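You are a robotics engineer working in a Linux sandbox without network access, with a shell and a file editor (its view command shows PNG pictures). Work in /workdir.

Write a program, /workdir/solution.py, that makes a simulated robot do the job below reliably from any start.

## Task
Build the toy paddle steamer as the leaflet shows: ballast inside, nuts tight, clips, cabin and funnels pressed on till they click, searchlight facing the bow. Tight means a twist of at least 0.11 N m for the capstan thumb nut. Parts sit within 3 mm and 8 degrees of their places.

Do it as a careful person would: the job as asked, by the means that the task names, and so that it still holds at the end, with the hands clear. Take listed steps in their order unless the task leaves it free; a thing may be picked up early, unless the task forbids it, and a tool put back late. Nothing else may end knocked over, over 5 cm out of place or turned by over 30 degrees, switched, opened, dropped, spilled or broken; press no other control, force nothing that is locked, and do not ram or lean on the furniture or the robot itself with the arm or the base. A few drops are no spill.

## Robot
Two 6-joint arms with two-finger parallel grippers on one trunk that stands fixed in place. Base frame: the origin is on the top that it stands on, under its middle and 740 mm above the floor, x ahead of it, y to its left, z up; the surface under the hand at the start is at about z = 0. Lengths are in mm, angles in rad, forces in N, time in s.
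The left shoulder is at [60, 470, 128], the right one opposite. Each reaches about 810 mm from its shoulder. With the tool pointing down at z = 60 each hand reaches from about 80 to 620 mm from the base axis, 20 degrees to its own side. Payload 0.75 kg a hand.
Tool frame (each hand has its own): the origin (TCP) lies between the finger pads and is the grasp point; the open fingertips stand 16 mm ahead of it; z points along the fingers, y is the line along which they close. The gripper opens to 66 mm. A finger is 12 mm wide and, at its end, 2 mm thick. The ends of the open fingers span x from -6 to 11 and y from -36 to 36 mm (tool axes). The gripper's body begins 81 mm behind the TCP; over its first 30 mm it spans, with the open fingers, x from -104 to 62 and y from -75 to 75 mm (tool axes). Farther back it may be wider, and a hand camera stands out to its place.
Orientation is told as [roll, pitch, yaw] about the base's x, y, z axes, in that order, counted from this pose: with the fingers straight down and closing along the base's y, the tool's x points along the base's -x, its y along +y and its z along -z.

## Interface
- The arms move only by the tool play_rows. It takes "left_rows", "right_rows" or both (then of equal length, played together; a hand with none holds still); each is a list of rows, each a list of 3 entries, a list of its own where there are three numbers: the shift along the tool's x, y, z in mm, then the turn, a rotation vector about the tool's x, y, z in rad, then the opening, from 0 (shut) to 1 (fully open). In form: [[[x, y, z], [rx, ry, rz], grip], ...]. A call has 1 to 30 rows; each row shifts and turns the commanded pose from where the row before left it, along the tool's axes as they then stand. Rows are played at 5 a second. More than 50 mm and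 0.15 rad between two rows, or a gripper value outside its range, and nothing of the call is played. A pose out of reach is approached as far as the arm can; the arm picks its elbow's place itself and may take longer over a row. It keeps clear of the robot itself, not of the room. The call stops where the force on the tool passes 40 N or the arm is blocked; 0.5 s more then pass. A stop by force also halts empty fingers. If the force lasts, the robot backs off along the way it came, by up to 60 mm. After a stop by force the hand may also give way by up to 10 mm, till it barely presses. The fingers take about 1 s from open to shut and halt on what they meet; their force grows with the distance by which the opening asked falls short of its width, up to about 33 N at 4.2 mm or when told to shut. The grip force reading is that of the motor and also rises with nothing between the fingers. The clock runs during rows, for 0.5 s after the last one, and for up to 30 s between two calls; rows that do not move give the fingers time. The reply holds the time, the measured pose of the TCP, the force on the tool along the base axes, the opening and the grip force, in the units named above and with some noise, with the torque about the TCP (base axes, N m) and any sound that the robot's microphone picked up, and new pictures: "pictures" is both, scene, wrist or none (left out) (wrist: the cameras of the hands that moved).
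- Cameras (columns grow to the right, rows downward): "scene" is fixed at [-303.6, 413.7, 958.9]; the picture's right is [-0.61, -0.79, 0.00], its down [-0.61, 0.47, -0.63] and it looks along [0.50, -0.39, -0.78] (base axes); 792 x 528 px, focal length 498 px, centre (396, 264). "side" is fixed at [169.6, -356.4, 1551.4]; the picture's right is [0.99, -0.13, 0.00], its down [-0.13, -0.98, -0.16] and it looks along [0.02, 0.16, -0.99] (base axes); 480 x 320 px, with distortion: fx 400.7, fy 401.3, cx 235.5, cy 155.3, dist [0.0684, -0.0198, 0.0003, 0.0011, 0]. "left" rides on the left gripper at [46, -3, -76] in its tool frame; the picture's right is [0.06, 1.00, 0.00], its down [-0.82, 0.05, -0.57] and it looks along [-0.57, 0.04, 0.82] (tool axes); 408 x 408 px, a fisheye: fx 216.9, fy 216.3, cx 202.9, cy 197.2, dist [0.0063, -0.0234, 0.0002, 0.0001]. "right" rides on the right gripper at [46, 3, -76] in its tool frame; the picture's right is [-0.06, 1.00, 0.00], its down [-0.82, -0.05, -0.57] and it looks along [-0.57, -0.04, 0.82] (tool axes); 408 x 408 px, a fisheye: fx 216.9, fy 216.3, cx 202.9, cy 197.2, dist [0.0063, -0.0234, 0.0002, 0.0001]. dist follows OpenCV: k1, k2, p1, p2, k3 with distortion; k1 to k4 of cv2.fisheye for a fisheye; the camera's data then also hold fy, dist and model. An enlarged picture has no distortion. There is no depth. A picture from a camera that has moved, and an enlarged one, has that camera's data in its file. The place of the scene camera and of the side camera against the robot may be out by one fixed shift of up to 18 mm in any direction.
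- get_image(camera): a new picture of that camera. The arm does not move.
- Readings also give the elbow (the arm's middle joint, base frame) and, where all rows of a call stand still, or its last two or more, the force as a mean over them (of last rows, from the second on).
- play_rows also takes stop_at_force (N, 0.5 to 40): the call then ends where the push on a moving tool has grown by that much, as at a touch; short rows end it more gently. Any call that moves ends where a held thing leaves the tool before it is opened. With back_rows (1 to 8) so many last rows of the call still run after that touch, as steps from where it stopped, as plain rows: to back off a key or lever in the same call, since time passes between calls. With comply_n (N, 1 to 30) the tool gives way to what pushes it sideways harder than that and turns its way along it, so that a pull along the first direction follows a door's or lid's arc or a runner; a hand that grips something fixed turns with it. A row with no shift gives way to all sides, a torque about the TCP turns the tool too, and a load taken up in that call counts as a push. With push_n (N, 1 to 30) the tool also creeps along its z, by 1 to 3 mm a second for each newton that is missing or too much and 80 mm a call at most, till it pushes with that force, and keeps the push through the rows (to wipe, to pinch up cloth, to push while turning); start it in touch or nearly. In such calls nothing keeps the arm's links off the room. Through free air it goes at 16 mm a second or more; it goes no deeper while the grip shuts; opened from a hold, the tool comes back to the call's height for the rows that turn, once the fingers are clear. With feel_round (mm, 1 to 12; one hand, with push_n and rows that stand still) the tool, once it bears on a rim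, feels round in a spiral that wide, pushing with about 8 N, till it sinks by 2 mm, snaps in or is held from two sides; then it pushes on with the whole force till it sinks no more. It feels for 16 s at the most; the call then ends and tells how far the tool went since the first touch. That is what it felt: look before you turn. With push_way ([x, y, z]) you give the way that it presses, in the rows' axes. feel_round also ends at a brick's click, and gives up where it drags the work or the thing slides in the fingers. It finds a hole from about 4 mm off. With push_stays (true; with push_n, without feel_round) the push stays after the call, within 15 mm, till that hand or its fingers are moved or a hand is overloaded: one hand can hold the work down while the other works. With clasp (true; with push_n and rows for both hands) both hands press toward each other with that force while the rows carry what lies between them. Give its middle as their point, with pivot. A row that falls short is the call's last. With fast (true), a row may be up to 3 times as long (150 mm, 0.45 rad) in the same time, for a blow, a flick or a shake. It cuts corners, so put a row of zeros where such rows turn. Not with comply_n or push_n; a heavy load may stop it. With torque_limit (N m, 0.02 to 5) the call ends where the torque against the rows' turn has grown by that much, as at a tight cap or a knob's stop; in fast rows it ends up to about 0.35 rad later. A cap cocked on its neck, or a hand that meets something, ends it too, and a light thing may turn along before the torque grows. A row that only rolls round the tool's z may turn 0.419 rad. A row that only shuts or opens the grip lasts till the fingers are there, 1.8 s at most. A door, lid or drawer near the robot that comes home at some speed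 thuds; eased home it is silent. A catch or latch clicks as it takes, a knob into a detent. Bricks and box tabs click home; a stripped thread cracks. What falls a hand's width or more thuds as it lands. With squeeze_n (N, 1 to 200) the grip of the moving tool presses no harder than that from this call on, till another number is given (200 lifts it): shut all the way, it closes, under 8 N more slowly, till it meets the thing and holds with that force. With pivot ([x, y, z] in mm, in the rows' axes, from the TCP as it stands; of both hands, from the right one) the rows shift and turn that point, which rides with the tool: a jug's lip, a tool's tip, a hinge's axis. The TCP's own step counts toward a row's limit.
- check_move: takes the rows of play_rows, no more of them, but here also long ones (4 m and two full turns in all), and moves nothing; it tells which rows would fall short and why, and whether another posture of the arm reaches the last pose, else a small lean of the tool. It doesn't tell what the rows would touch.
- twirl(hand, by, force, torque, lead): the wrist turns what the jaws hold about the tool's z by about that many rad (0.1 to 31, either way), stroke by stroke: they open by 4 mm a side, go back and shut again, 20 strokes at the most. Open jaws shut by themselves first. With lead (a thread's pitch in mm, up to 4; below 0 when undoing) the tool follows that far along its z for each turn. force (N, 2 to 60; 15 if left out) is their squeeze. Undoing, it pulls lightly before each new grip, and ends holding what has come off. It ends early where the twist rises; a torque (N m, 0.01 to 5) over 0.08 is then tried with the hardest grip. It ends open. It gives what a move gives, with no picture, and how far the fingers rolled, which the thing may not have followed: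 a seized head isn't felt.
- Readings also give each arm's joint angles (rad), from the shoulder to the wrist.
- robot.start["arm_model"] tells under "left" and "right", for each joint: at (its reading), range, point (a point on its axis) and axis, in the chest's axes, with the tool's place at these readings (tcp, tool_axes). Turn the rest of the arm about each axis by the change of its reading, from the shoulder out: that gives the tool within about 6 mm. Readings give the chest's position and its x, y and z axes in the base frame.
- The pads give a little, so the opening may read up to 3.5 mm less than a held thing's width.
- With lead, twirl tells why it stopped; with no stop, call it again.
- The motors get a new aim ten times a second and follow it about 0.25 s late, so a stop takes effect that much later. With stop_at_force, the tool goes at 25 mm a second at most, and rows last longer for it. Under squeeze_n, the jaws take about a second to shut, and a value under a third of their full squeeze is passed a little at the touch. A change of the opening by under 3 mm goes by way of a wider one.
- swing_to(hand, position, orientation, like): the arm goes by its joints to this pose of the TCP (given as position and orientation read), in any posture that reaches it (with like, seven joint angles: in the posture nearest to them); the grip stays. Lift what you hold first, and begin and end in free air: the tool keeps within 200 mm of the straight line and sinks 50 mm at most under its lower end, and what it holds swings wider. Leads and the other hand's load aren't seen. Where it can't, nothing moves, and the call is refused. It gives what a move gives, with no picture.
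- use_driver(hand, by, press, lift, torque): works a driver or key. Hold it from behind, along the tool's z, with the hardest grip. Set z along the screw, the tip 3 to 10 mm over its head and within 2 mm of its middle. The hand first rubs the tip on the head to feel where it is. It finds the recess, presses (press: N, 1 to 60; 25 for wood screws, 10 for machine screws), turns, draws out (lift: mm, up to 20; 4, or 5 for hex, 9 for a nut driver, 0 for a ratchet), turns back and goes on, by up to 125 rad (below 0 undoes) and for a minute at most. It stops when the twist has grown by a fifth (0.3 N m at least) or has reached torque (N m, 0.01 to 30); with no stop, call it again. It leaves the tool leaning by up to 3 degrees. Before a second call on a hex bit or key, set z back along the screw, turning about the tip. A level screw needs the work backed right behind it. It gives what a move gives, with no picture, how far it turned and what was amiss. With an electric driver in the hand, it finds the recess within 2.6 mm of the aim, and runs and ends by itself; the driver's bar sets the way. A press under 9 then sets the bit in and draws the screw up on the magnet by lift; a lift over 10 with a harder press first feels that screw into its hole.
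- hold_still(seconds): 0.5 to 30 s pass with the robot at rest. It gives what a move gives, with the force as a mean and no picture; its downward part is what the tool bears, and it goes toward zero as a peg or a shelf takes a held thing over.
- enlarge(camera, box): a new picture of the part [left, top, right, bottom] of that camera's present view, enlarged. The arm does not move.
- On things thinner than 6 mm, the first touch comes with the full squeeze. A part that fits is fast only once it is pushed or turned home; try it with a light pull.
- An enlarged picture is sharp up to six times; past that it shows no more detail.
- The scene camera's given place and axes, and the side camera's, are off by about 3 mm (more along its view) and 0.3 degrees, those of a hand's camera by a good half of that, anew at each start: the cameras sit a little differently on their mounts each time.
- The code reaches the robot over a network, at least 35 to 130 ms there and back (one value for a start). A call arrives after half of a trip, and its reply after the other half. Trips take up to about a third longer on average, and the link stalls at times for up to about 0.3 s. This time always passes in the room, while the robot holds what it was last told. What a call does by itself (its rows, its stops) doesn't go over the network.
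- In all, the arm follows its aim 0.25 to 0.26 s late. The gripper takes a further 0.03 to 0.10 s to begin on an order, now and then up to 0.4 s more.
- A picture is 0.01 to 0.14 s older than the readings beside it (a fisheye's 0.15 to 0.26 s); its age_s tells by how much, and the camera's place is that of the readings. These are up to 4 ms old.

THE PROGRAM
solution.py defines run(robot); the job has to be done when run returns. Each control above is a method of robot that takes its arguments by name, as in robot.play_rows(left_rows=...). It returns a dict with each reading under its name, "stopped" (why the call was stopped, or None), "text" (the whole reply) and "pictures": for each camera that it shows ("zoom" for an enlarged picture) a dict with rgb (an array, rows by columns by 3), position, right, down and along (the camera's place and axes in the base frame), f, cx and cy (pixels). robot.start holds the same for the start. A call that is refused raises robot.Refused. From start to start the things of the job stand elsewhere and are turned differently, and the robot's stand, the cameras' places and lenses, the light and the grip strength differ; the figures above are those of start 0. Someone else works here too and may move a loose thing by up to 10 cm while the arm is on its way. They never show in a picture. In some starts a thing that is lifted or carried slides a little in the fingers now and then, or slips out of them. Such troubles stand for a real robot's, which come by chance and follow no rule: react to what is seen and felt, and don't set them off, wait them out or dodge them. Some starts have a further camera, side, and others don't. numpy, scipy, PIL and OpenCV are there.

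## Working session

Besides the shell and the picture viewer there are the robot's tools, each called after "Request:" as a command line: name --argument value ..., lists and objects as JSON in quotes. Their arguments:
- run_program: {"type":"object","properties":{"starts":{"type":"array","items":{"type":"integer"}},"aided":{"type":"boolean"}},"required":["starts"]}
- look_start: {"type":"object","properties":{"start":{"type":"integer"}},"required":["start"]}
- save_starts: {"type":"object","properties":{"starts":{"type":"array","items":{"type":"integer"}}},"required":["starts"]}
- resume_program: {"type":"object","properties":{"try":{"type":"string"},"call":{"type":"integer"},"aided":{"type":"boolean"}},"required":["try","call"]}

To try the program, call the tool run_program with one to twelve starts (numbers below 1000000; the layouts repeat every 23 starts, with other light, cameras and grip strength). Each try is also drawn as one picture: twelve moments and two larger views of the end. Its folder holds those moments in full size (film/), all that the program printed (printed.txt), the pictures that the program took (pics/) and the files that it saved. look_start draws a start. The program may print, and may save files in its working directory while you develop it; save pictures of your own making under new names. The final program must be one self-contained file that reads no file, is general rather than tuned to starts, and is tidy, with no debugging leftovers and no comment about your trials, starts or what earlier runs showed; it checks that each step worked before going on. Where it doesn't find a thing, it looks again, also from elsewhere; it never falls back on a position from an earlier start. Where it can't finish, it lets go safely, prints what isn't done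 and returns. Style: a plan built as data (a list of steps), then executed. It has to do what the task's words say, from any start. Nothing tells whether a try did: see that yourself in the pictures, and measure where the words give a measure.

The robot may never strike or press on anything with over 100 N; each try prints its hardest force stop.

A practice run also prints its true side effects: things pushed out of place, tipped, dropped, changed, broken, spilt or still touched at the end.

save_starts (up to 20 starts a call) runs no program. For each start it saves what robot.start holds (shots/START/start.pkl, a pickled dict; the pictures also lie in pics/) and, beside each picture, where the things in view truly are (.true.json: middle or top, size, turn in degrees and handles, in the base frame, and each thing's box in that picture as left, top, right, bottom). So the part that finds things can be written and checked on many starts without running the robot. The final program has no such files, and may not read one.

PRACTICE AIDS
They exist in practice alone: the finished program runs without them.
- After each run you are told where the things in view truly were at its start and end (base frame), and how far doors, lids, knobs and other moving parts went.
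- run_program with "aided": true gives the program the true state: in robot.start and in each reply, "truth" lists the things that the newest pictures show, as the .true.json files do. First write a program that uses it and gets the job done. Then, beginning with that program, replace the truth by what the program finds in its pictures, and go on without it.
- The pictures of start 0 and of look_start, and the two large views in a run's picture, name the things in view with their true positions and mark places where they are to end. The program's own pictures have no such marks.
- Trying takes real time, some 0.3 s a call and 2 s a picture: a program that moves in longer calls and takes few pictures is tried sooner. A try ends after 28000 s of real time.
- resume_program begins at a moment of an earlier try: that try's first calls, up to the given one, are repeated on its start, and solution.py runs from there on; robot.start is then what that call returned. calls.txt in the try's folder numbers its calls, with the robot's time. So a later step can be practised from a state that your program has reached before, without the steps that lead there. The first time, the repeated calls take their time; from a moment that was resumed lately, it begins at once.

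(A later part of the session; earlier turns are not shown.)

```bash
cd /workdir; ls; wc -l src/*.py dev/*.py; cat src/a_geometry.py
```

```text
dev
pics
runs
shots
solution.py
src
start0
  207 src/a_geometry.py
  122 src/b_models.py
  237 src/c_vision.py
  223 src/d_arm.py
   36 dev/base.py
    7 dev/build.py
   25 dev/cal1.py
    9 dev/cal2.py
   34 dev/cal3.py
   18 dev/cal4.py
   16 dev/cal5.py
   36 dev/cal6.py
   31 dev/cal7.py
   10 dev/fit1.py
   12 dev/fit2.py
   23 dev/fit3.py
   22 dev/fit4.py
   24 dev/fit5.py
   21 dev/fr1.py
   27 dev/kin.py
   23 dev/lib.py
   11 dev/mont.py
  156 dev/pm.py
   32 dev/run7.py
   29 dev/run8.py
   14 dev/sv.py
 1405 total
"""Builds the toy paddle steamer with two arms, steered by model-based vision."""
import copy
import itertools

import cv2
import numpy as np
from scipy.spatial.transform import Rotation

PI = np.pi
DEG = PI / 180
UP = np.array([0.0, 0.0, 1.0])
DOWNWARD = np.diag([-1.0, 1.0, -1.0])


# ---------------------------------------------------------------- poses (4 x 4, mm)

def pose(position=(0, 0, 0), axes=None):
    T = np.eye(4)
    T[:3, 3] = position
    if axes is not None:
        T[:3, :3] = axes
    return T


def rot(vector):
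    return Rotation.from_rotvec(vector).as_matrix()


def rotvec(axes):
    return Rotation.from_matrix(axes[:3, :3]).as_rotvec()


def at(x=0.0, y=0.0, z=0.0, yaw=0.0):
    return pose((x, y, z), rot([0, 0, yaw]))


def inv(T):
    return pose(-T[:3, :3].T @ T[:3, 3], T[:3, :3].T)


def apply(T, points):
    return np.asarray(points, float) @ T[:3, :3].T + T[:3, 3]


def yaw_of(T):
    return np.arctan2(T[1, 0] - T[0, 1], T[0, 0] + T[1, 1])


def tilt_of(T):
    return np.arccos(np.clip(T[2, 2], -1, 1))


def wrap(angle, period=2 * PI):
    return (angle + period / 2) % period - period / 2


def norm(v):
    return np.linalg.norm(v, axis=-1)


def unit(v):
    return v / (norm(v)[..., None] + 1e-12)


def nudged(T, step):
    """T shifted and turned about its own origin, along the outer frame's axes."""
    return pose(T[:3, 3] + step[:3], rot(step[3:]) @ T[:3, :3])


def gap(A, B):
    """The step that takes pose A to pose B."""
    return np.r_[B[:3, 3] - A[:3, 3], rotvec(B[:3, :3] @ A[:3, :3].T)]


def lifted(T, height):
    return pose(T[:3, 3] + height * UP, T[:3, :3])


# ---------------------------------------------------------------- meshes

def circle(radius, n=24, x=0.0, y=0.0):
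    a = np.arange(n) * 2 * PI / n
    return np.c_[x + radius * np.cos(a), y + radius * np.sin(a)]


def rectangle(length, width, x=0.0, y=0.0):
    return np.array([[1, 1], [-1, 1], [-1, -1], [1, -1]]) * [length / 2, width / 2] + [x, y]


def rounded(length, width, radius, x=0.0):
    arc = np.arange(4) * PI / 6
    corners = rectangle(length - 2 * radius, width - 2 * radius, x)
    return np.concatenate([c + radius * np.c_[np.cos(arc + k * PI / 2), np.sin(arc + k * PI / 2)]
                           for k, c in enumerate(corners)])


def spoked(outlines, centre):
    """Convex outlines, each given corners on the same rays from a centre."""
    spokes = np.concatenate(outlines) - centre
    angles = np.unique(np.arctan2(spokes[:, 1], spokes[:, 0]).round(6))
    rays = np.c_[np.cos(angles), np.sin(angles)]
    result = []
    for outline in outlines:
        normals = (np.roll(outline, -1, axis=0) - outline)[:, ::-1] * [1, -1]
        reach = np.sum(normals * (outline - centre), axis=1) / np.maximum(rays @ normals.T, 1e-9)
        result.append(centre + rays * reach.min(axis=1, keepdims=True))
    return result


def loft(colour, *levels, place=None):
    """A surface through closed outlines (points, z): from below outwards, up, then inwards."""
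    loops = np.array([np.c_[outline, np.full(len(outline), z)] for outline, z in levels])
    colours = [colour] * (len(loops) - 1) if isinstance(colour, str) else list(colour)
    return (loops if place is None else apply(place, loops)), colours


def lathe(colour, profile, x=0.0, y=0.0, place=None, n=24):
    return loft(colour, *[(circle(r, n, x, y), z) for r, z in profile], place=place)


def prism(colour, outline, low, high, place=None):
    hub = np.tile(np.mean(outline, axis=0), (len(outline), 1))
    return loft(colour, (hub, low), (outline, low), (outline, high), (hub, high), place=place)


def block(colour, length, width, low, high, x=0.0, y=0.0, place=None):
    return prism(colour, rectangle(length, width, x, y), low, high, place)


def decal(colour, outline, place):
    return loft(colour, (outline, 0.02), (np.tile(np.mean(outline, axis=0), (len(outline), 1)), 0.02), place=place)


class Mesh:
    """Triangles (to hide and to paint), boxes (to keep clear of) and edge pieces (to match against pictures).

    The edges of the vague lofts are not matched; rounding is the radius of the others' edges.
    """

    def __init__(self, *lofts, vague=(), rounding=0.0):
        self.rounding = rounding
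        triangles, paint, edges = [], [], []
        self.boxes = np.array([(loops.min(axis=(0, 1)), loops.max(axis=(0, 1))) for loops, _ in (*lofts, *vague)])
        self.boxes = self.boxes[np.ptp(self.boxes, axis=1).min(axis=1) > 0.1]
        for number, (loops, colours) in enumerate((*lofts, *vague)):
            a, d = loops[:-1], loops[1:]
            b, c = np.roll(a, -1, axis=1), np.roll(d, -1, axis=1)
            normal = unit(np.cross(c - a, d - b))
            for corners in ((a, b, c), (a, c, d)):
                triangles.append(np.stack(corners, axis=2).reshape(-1, 3, 3))
                paint += [colour for colour in colours for _ in range(a.shape[1])]
            if number >= len(lofts):
                continue
            for k, ring in enumerate(loops):
                low, high = max(k - 1, 0), min(k, len(colours) - 1)
                marked = low == high or colours[low] != colours[high]
                edges.append((ring, np.roll(ring, -1, axis=0), normal[low], normal[high], marked))
            for k in range(len(colours)):
                edges.append((a[k], d[k], normal[k], np.roll(normal[k], 1, axis=0), False))
        triangles = np.concatenate(triangles)
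        normals = np.cross(triangles[:, 1] - triangles[:, 0], triangles[:, 2] - triangles[:, 0])
        solid = norm(normals) > 1e-6
        self.triangles, self.normals, self.paint = triangles[solid], unit(normals[solid]), np.array(paint)[solid]
        start, end, left, right = (np.concatenate([e[i] for e in edges]) for i in range(4))
        marked = np.concatenate([np.full(len(e[0]), e[4]) for e in edges])
        bend = np.sum(left * right, axis=1)
        faced = (norm(end - start) > 1e-6) & (norm(left) > 0.5) & (norm(right) > 0.5)
        keep = np.flatnonzero(faced & (marked | (bend < 0.99995)))
        pieces = np.ceil(norm(end - start)[keep] / 4).astype(int)
        self.source = index = np.repeat(keep, pieces)
        self.share = 1 / np.repeat(pieces, pieces)
        self.begin = np.concatenate([np.arange(n) / n for n in pieces])
        self.ends = start, end
        self.run = (end - start)[index] * self.share[:, None]
        self.start = start[index] + (end - start)[index] * self.begin[:, None]
        self.left, self.right, self.sharp = left[index], right[index], (marked | (bend < 0.72))[index]
        convex = (np.sum(np.cross(left, right) * (end - start), axis=1) < 0) & (bend < 0.72) & (bend > -0.5)
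        self.core = (-(left + right) / np.maximum(1 + bend, 0.5)[:, None] * convex[:, None])[index]
        self.points = np.unique(self.triangles.reshape(-1, 3).round(3), axis=0)
        self.middle = (self.points.min(axis=0) + self.points.max(axis=0)) / 2
        self.radius = norm(self.points - self.middle).max()
        area, chance = norm(normals[solid]), np.random.default_rng(0)
        face = chance.choice(len(area), 500, p=area / area.sum())
        self.spots = np.sum(self.triangles[face] * chance.dirichlet([1, 1, 1], 500)[..., None], axis=1)
        self.spot_normals, self.spot_paint = self.normals[face], self.paint[face]

    def hides(self, eye, points):
        """Which of the points (own frame) lie behind this body, seen from the eye."""
        rays = points - eye
        reach = norm(rays)
        rays = rays / reach[:, None]
        along = rays @ (self.middle - eye)
        near = np.flatnonzero((along ** 2 + self.radius ** 2 > np.sum((self.middle - eye) ** 2))
                              & (along - self.radius < reach))
        hidden = np.zeros(len(points), bool)
        if len(near):
            depth = np.sum((self.triangles[:, 0] - eye) * self.normals, axis=1)
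            front = depth < 0
            corners = self.triangles[front] - eye
            rays = rays[near]
            inside = np.ones((len(near), len(corners)), bool)
            for i in range(3):
                inside &= rays @ np.cross(corners[:, i], corners[:, i - 1]).T >= 0
            ray, face = np.nonzero(inside)
            slope = np.sum(rays[ray] * self.normals[front][face], axis=1)
            hidden[near[ray[depth[front][face] / np.minimum(slope, -1e-9) < reach[near][ray] - 0.6]]] = True
        return hidden
```

```bash
cd /workdir; cat src/b_models.py
```

```text
# ---------------------------------------------------------------- the kit (mm; z up from the foot, x to the bow)

def boat_outline(stern, shoulder, bow, half):
    a = np.linspace(-PI / 2, PI / 2, 21)
    return np.r_[np.c_[shoulder + (bow - shoulder) * np.cos(a), half * np.sin(a)], [[stern, half], [stern, -half]]]


def peg(colour, radius, low, high, x=0.0, y=0.0, n=24):
    return lathe(colour, [(radius, low), (radius, high), (0, high)], x, y, n=n)


def tube(colour, outer, inner, low, high, x=0.0, y=0.0, n=24):
    return lathe(colour, [(outer, low), (outer, high), (inner, high), (inner, low), (outer, low)], x, y, n=n)


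def hull_mesh():
    outlines = boat_outline(-95.2, 79.5, 170, 55.1), boat_outline(-95.2, 78, 162, 52), rounded(134, 74, 4, 15.1)
    top, keel, well = spoked(outlines, [15.0, 0.0])
    return Mesh(loft("blue", (top, 40), (well, 40)),
                *[decal("blue", rectangle(74.8, 15.6, -132.6, y), at(z=31.3)) for y in (-47, 47)],
                *[block("blue", 5.4, 13.6, 31.3, 42.6, -135.5 + x, y) for x in (-7.4, 7.4) for y in (-47, 47)],
                *[peg("steel", 2.9, 40, 57.4, x, n=12) for x in (-68.2, 98.3)],
                vague=[loft("blue", (keel, 0), (top, 32), (top, 40)), loft("blue", (well, 40), (well, 7), (well * 0, 7)),
                       *[block("blue", 74.8, 15.6, 0, 31.3, -132.6, y) for y in (-47, 47)]])


def deck_mesh():
    outline = boat_outline(-127, 42.5, 127, 52.2)
    return Mesh(loft("tan", (outline, 4), (outline * 0, 4)), block("tan", 100, 46.5, 4, 15, -28.8),
                *[peg("tan", 5.5, 4, 15.8, -109, y) for y in (-35, 35)], tube("tan", 10, 6.6, 4, 21, 107),
                *[decal("hole", circle(3.4, 16, x), at(z=4)) for x in (-107.2, 59.2)],
                vague=[loft("tan", (outline * 0, 0), (outline, 0), (outline, 4))], rounding=0.4)


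def windows(count, pitch, length, height, z, half_width, yaw):
    wall = at(yaw=yaw) @ pose((0, half_width, z), rot([-PI / 2, 0, 0]))
    return [decal("glass", rectangle(length, height, (k - (count - 1) / 2) * pitch), wall) for k in range(count)]


def cabin_mesh():
    return Mesh(block("white", 107.7, 54.7, 0, 32.6), block("white", 29.5, 29.5, 32.6, 40.8, -28),
                *[peg("white", 5.5, 32.6, 45, 36, y) for y in (-17, 17)],
                *[w for yaw in (0, PI) for w in windows(6, 16.85, 11.2, 13.5, 19.7, 27.35, yaw)], rounding=1.2)


def wheel_mesh():
    axle = pose((0, 0, 29), rot([-PI / 2, 0, 0]))
    rims = [lathe("red", [(22, y), (29, y), (29, y + 3), (22, y + 3), (22, y)], place=axle, n=32) for y in (-23, 20)]
    return Mesh(*rims, *[lathe(colour, [(0, -y), (r, -y), (r, y), (0, y)], place=axle)
                         for colour, r, y in (("red", 7, 37), ("steel", 4, 54))],
                vague=[lathe("red", [(0, -22), (27, -22), (27, 22), (0, 22)], place=axle)])


def crown_mesh():
    star = np.tile([1, 0.918, 0.88, 0.918], 8)[:, None] * circle(1, 32)
    return Mesh(loft("yellow", (circle(10.3, 32), 0), (circle(10.3, 32), 8.2), (12.8 * star, 13), (10.5 * star, 13),
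                     (circle(6.6, 32), 9), (circle(6.6, 32), 0), (circle(10.3, 32), 0)))


def searchlight_mesh():
    lamp = lathe(["yellow"] * 5 + ["lens"], [(0, -10.3), (4.5, -10.3), (8.4, -5.2), (8.4, 8), (9.4, 8), (9.4, 10.4), (0, 10.4)],
                 place=pose((0, 0, 21), rot([0, PI / 2, 0])))
    return Mesh(lathe("yellow", [(0, 0), (10.3, 0), (10.3, 13.4), (0, 13.4)]), lamp)


def tray_mesh(*holders):
    levels = [(302, 272, 8, 0), (302, 272, 8, 9), (292, 262, 4, 9), (292, 262, 4, 4)]
    tray = Mesh(loft("grey", *[(rounded(*size), z) for *size, z in levels], (rounded(0, 0, 0), 4)), *holders, rounding=1.5)
    rims = [[(x - a, y - b, 0), (x + a, y + b, 10)]
            for x, y, a, b in ((148, 0, 3, 136), (-148, 0, 3, 136), (0, 133, 151, 3), (0, -133, 151, 3))]
    tray.boxes = np.r_[tray.boxes[1:], rims, [[(-150, -135, 0), (150, 135, 4)]]]
    return tray


def leaflet_mesh():
    lean = pose(axes=rot([0, -55 * DEG, 0]))
    sheet = Mesh(decal("white", rectangle(305, 426, 152.5), lean))
    steps = np.linspace(0, 305, 13)[:, None] * lean[[0, 2], 0]
    sheet.boxes = np.array([[(x, -215, 0), (200, 215, z)] for x, z in zip(steps[:-1, 0], steps[1:, 1])])
    return sheet


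def finger_mesh(side):
    levels = [(-32, 26, 3, 34, -80), (-29, 30, 3, 26, -50), (-24, 28, 3, 25, -40), (-22, 21.5, 2, 23, -37),
              (-2, 10.3, -1, 2.5, 17), (4, 4, 0, 0, 17)]
    return Mesh(loft("black", *[(rectangle(x1 - x0, y1 - y0, (x0 + x1) / 2, side * (y0 + y1) / 2), z)
                                for x0, x1, y0, y1, z in levels]))


TORUS = np.arange(13) * PI / 6 - PI / 2
SQUARE = [rectangle(36, 36), rectangle(30, 30)]
MESHES = {
    "hull": hull_mesh(),
    "deck": deck_mesh(),
    "cabin": cabin_mesh(),
    "paddle wheel": wheel_mesh(),
    "crown": crown_mesh(),
    "searchlight": searchlight_mesh(),
    "ballast": Mesh(block("steel", 80, 30, 0, 16), rounding=1.5),
    "clip": Mesh(block("yellow", 28, 16, 12.4, 16), *[block("yellow", 3.2, 16, 0, 12.4, x) for x in (-12.4, 12.4)],
                 rounding=0.6),
    "life ring": Mesh(lathe("orange", np.c_[10.05 + 3.8 * np.cos(TORUS), 3.8 + 3.8 * np.sin(TORUS)], n=32)),
    "nut": Mesh(lathe("black", [(0, 0), (11, 0), (11, 4), (8.5, 6), (8.5, 17), (12, 19), (12, 23), (9.5, 25), (5, 26.5), (0, 27)])),
    "funnel": Mesh(lathe(["black", "black", "red", "black", "black", "black", "black"],
                         [(0, 0), (8.7, 0), (8.7, 45.3), (8.7, 56), (8.7, 65.5), (5.6, 65.5), (5.6, 74), (0, 74)])),
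    "wheelhouse": Mesh(loft("white", (SQUARE[0], 0), (SQUARE[0], 28), (SQUARE[1], 28), (SQUARE[1], 0), (SQUARE[0], 0)),
                       *[w for k in range(4) for w in windows(2, 15.5, 11, 11, 17, 18, k * PI / 2)], rounding=0.8),
    "roof": Mesh(block("red", 29, 29, 0, 7), block("red", 44, 44, 7, 11), peg("red", 7, 11, 21), rounding=1.2),
    "mast": Mesh(lathe("brown", [(0, 0), (6, 0), (6, 50), (4, 50), (4, 82), (2.5, 82), (2.5, 104), (0, 104)])),
    "basket": Mesh(lathe("green", [(4.5, 0), (13, 0), (13, 14), (11.2, 14), (11.2, 3.3), (4.5, 3.3), (4.5, 0)], n=32)),
    "pennant": Mesh(tube("red", 6, 3, 0, 17.6), prism("red", np.array([[-5.8, 2.4], [-5.8, 16.5], [-29, 9.7]]), -0.6, 0.6,
                                                       place=pose(axes=rot([PI / 2, 0, 0])))),
    "hull tray": tray_mesh(*[block("grey", 40, 3, 4, 9, -62, y) for y in (60, 101)],
                           *[peg("grey", 2.5, 4, 12, -60, y, n=12) for y in (-18, -88)]),
    "fittings tray": tray_mesh(*[peg("grey", r, 4, z, x, y, n=16) for x, y, r, z in (
        (-35, 96, 8.5, 16), (-35, 32, 8.5, 16), (-35, -32, 7, 14), (-35, -96, 4, 14), (-105, -96, 2.5, 18),
        (-105, 96, 9, 11), (-105, 32, 9, 11), (35, -96, 10, 17))]),
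    "leaflet": leaflet_mesh(),
}
FINGERS = finger_mesh(1), finger_mesh(-1)
```

```bash
cd /workdir; cat src/c_vision.py
```

```text
# ---------------------------------------------------------------- pictures and model fitting

class View:
    """A picture, its lens, and the camera's pose T."""

    def __init__(self, picture):
        self.rgb = np.asarray(picture["rgb"])[..., :3]
        axes = np.array([picture["right"], picture["down"], picture["along"]], float).T
        self.T = pose(picture["position"], Rotation.from_matrix(axes).as_matrix())
        self.focal = np.array([picture["f"], picture.get("fy", picture["f"])])
        self.centre = np.array([picture["cx"], picture["cy"]]) - 0.5
        self.model = picture.get("model")
        self.dist = picture.get("dist")
        self.size = np.array(self.rgb.shape[1::-1])
        self._tones = None

    def lens(self, X):
        """Pixels of points given in the camera's frame."""
        if self.model == "fisheye":
            r = np.hypot(X[..., 0], X[..., 1]) + 1e-9
            angle = np.minimum(np.arctan2(r, X[..., 2]), 1.5)
            bent = angle * (1 + sum(k * angle ** (2 * i + 2) for i, k in enumerate(self.dist)))
            flat = X[..., :2] * (bent / r)[..., None]
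        else:
            flat = X[..., :2] / np.maximum(X[..., 2:], 1e-3)
            if self.model:
                r2 = np.minimum(np.sum(flat ** 2, axis=-1, keepdims=True), 1.0)
                flat = flat * (1 + self.dist[0] * r2 + self.dist[1] * r2 ** 2)
        return flat * self.focal + self.centre

    def project(self, points):
        return self.lens(apply(inv(self.T), points))

    def rays(self, pixels):
        pixels = np.asarray(pixels, float)
        flat = (pixels - self.centre) / self.focal
        for _ in range(6):
            if self.model == "fisheye":
                angle = norm(flat)[..., None]
                X = np.concatenate([unit(flat) * np.sin(angle), np.cos(angle)], axis=-1)
            else:
                X = np.concatenate([flat, np.ones_like(flat[..., :1])], axis=-1)
            flat = flat + (pixels - self.lens(X)) / self.focal
        return unit(X) @ self.T[:3, :3].T

    def on_level(self, pixels, z):
        rays = self.rays(pixels)
        return self.T[:3, 3] + rays * ((z - self.T[2, 3]) / np.minimum(rays[..., 2:], -1e-3))

    def shows(self, pixels, margin=3):
        inside = np.all((pixels >= margin) & (pixels <= self.size - 1 - margin), axis=-1)
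        return inside & (norm((pixels - self.centre) / self.focal) < 1.0) if self.model == "fisheye" else inside

    def scale(self, point):
        """Pixels per mm at a point."""
        X = apply(inv(self.T), point)
        return self.focal[0] / max(norm(X) if self.model == "fisheye" else X[2], 1.0)

    def box(self, points, margin):
        """The part of this picture to enlarge so as to see some points, with a margin in mm."""
        pixels = self.project(points)
        low, high = pixels.min(axis=0), pixels.max(axis=0)
        share = np.max((high - low + 2 * margin * self.scale(np.mean(points, axis=0))) / self.size)
        half = np.clip(share, 1 / 6, 1) * self.size / 2
        middle = np.clip((low + high) / 2, half, self.size - half)
        return [int(round(v)) for v in np.r_[middle - half, middle + half]]

    def crop(self, point, radius):
        """The part of this view within a radius (mm) of a point."""
        middle, half = self.project(point), radius * self.scale(point) + 4
        low = np.clip(middle - half, 0, self.size - 8).astype(int)
        high = np.clip(middle + half, low + 8, self.size).astype(int)
        part = copy.copy(self)
        part.rgb, part.centre, part.size, part._tones = self.rgb[low[1]:high[1], low[0]:high[0]], self.centre - low, high - low, None
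        return part

    @property
    def tones(self):
        """Log brightness and two colour contrasts; colour weighs more, since shadows have none."""
        if self._tones is None:
            logs = np.log(cv2.GaussianBlur(self.rgb.astype(np.float32), (0, 0), 0.7) + 25)
            self._tones = logs @ np.array([[0.33, 1.2, -0.6], [0.34, -1.2, -0.6], [0.33, 0, 1.2]], np.float32)
        return self._tones


def sample(image, pixels):
    pixels = pixels.astype(np.float32)
    flat = pixels.reshape(len(pixels), -1, 2)
    values = cv2.remap(image, flat[..., 0], flat[..., 1], cv2.INTER_LINEAR, borderMode=cv2.BORDER_REPLICATE)
    return values.reshape(pixels.shape[:-1] + image.shape[2:])


class Outline:
    """Points on the edges of posed bodies that a view can see, with their pixels and normals."""

    def __init__(self, view, bodies, screens=(), count=350):
        eye = view.T[:3, 3]
        start, run, piece, dent, rounding = [], [], [], [], []
        for mesh, T in bodies:
            sight = apply(inv(T), eye) - mesh.start
            left, right = np.sum(sight * mesh.left, axis=1) > 0, np.sum(sight * mesh.right, axis=1) > 0
            drawn = np.flatnonzero((left != right) | (mesh.sharp & left))
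            start.append(apply(T, mesh.start[drawn]))
            run.append(mesh.run[drawn] @ T[:3, :3].T)
            piece.append(drawn)
            core = mesh.core[drawn]
            flank = unit(np.cross(sight[drawn], mesh.run[drawn]))
            flank *= -np.sign(np.sum(flank * core, axis=1))[:, None]
            dent.append((core + np.where((left != right)[drawn, None], flank, -unit(core))) @ T[:3, :3].T)
            rounding.append(np.full((len(drawn), 1), mesh.rounding))
        start, run, piece, dent, rounding = (np.concatenate(v) for v in (start, run, piece, dent, rounding))
        a, b = view.project(start), view.project(start + run)
        length = norm(b - a) * (view.shows(a, -20) & view.shows(b, -20))
        total = np.r_[0, np.cumsum(length)]
        self.spacing = max(total[-1] / count, 2.0)
        marks = np.arange(self.spacing / 2, total[-1], self.spacing)
        i = np.searchsorted(total, marks) - 1
        part = (marks - total[i]) / length[i]
        points = start[i] + run[i] * part[:, None]
        rounded = points + dent[i] * rounding[i]
        pixels = view.project(rounded)
        seen = view.shows(pixels)
        for mesh, T in list(screens) + list(bodies):
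            back = inv(T)
            seen[seen] = ~mesh.hides(apply(back, eye), apply(back, points[seen]))
        self.points, self.pixels = rounded[seen], pixels[seen]
        self.piece, self.part, self.dent = piece[i][seen], part[seen], dent[i][seen]
        self.along = unit(b - a)[i][seen]
        self.normals = self.along[:, ::-1] * [1, -1]

    def contrasts(self, view, reach):
        """Offsets along each normal, and strengths, of the picture's strongest edges there."""
        steps = np.arange(-reach - 2, reach + 3)
        line = self.pixels[:, None] + self.normals[:, None] * steps[None, :, None]
        tones = sum(sample(view.tones, line + self.along[:, None] * k) for k in (-1.5, 0, 1.5)) / 3
        slope = norm(tones[:, 2:] - tones[:, :-2])
        before, here, after = slope[:, :-2], slope[:, 1:-1], slope[:, 2:]
        peak = here * ((here >= before) & (here > after))
        offset = steps[2:-2] + 0.5 * (before - after) / np.minimum(before - 2 * here + after, -1e-6)
        best = np.argsort(-peak, axis=1)[:, :4]
        return np.take_along_axis(offset, best, 1), np.take_along_axis(peak, best, 1)


def edge_weight(strength):
    return strength ** 2 / (strength ** 2 + 0.07 ** 2)


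def pull(offsets, strengths, moved, blur):
    """Softly match each outline point to its edges: where it is drawn to, and how firmly."""
    like = edge_weight(strengths) * np.sqrt(strengths / (strengths.max(axis=1, keepdims=True) + 1e-9))
    like = like * np.exp(-0.5 * np.minimum(((offsets - moved[:, None]) / blur) ** 2, 60))
    total = like.sum(axis=1)
    return np.sum(like * offsets, axis=1) / (total + 1e-12), total / (total + 0.25)


def motion_rows(view, outline, origin):
    """How far each outline point moves along its normal per step of its body about the origin."""
    grad = np.stack([np.sum((view.project(outline.points + 0.01 * e) - outline.pixels) * outline.normals, axis=1)
                     for e in np.eye(3)], axis=1) / 0.01
    return np.c_[grad, np.cross(outline.points - origin, grad)]


def firmness(xy, z, tilt, yaw):
    """Information matrix for these standard deviations (mm and degrees)."""
    return np.diag(1 / np.array([xy, xy, z, tilt * DEG, tilt * DEG, yaw * DEG]) ** 2)


class Fit:
    """A body's pose T from the edges in some views, with its support (0 to 1) and information."""

    def __init__(self, views, bodies, T, belief, prior=None, screens=(), reach=(3.0, 1.5, 0.8), count=350):
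        prior = T if prior is None else prior
        self.support, self.seen, self.information = 0.0, 0, np.zeros((6, 6))
        for width in reach:
            parts = []
            for view in views:
                outline = Outline(view, [(mesh, T @ local) for mesh, local in bodies], screens, count)
                if len(outline.points) >= 8:
                    scale = view.scale(outline.points[np.argmin(norm(outline.points - view.T[:3, 3]))])
                    pixels = int(np.clip(np.ceil(width * scale), 3, 30))
                    parts.append((motion_rows(view, outline, T[:3, 3]), *outline.contrasts(view, pixels), pixels,
                                  np.hypot(0.35, 0.15 * scale), min(outline.spacing / 12, 1.0)))
            if not parts:
                break
            step, away = np.zeros(6), gap(T, prior)
            for share in (0.5, 0.4, 0.3, 0.25, 0.2, 0.2):
                H, g, matches = np.zeros((6, 6)), np.zeros(6), []
                for J, offsets, strengths, pixels, noise, worth in parts:
                    aim, weight = pull(offsets, strengths, J @ step, max(share * pixels, 2 * noise))
                    matches.append(weight)
                    weight = weight * worth / noise ** 2
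                    H += J.T @ (J * weight[:, None])
                    g += J.T @ (weight * aim)
                step = np.linalg.solve(H + belief, g + belief @ away)
            T = nudged(T, step)
            matches = np.concatenate(matches)
            self.support, self.seen, self.information = float(matches.mean() / 0.8), len(matches), H
        self.T = T


def alone(mesh):
    return [(mesh, np.eye(4))]


def edge_maps(view, shrink):
    """Edge strength in eight directions, on the picture shrunk by a factor."""
    tones = cv2.resize(view.tones, None, fx=1 / shrink, fy=1 / shrink, interpolation=cv2.INTER_AREA)
    gx, gy = (cv2.Sobel(tones, cv2.CV_32F, *order) / 4 for order in ((1, 0), (0, 1)))
    whole = np.sum(gx ** 2 + gy ** 2, axis=2) + 1e-9
    maps = []
    for a in np.arange(8) * PI / 8:
        facing = np.sum((gx * np.float32(np.cos(a)) + gy * np.float32(np.sin(a))) ** 2, axis=2)
        maps.append(cv2.GaussianBlur(edge_weight(np.sqrt(facing)) * (facing / whole) ** 3, (0, 0), 0.7))
    return maps


def slide(view, bodies, poses, radius, screens=(), grain=0.8, keep=1):
    """Slide each pose level by up to radius (mm); return the best (score, pose) by the picture's edges."""
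    scale = view.scale(poses[0][:3, 3])
    shrink = max(grain * scale, 1.0)
    r = int(min(radius * scale / shrink, 90)) + 1
    maps = [np.pad(m, r) for m in edge_maps(view, shrink)]
    found = []
    for T in poses:
        outline = Outline(view, [(mesh, T @ local) for mesh, local in bodies], screens, 200)
        if len(outline.points) < 8:
            continue
        cells = np.round((outline.pixels + 0.5) / shrink - 0.5).astype(int)
        bins = np.round(np.arctan2(outline.normals[:, 1], outline.normals[:, 0]) * 8 / PI).astype(int) % 8
        score = sum(maps[k][v:v + 2 * r + 1, u:u + 2 * r + 1] for (u, v), k in zip(cells, bins)) / len(cells)
        v, u = np.unravel_index(np.argmax(score), score.shape)
        middle = outline.points.mean(axis=0)
        shift = view.on_level(view.project(middle) + (np.array([u, v]) - r) * shrink, middle[2]) - middle
        found.append((float(score[v, u]), pose(T[:3, 3] + shift, T[:3, :3])))
    return sorted(found, key=lambda f: -f[0])[:keep]
```

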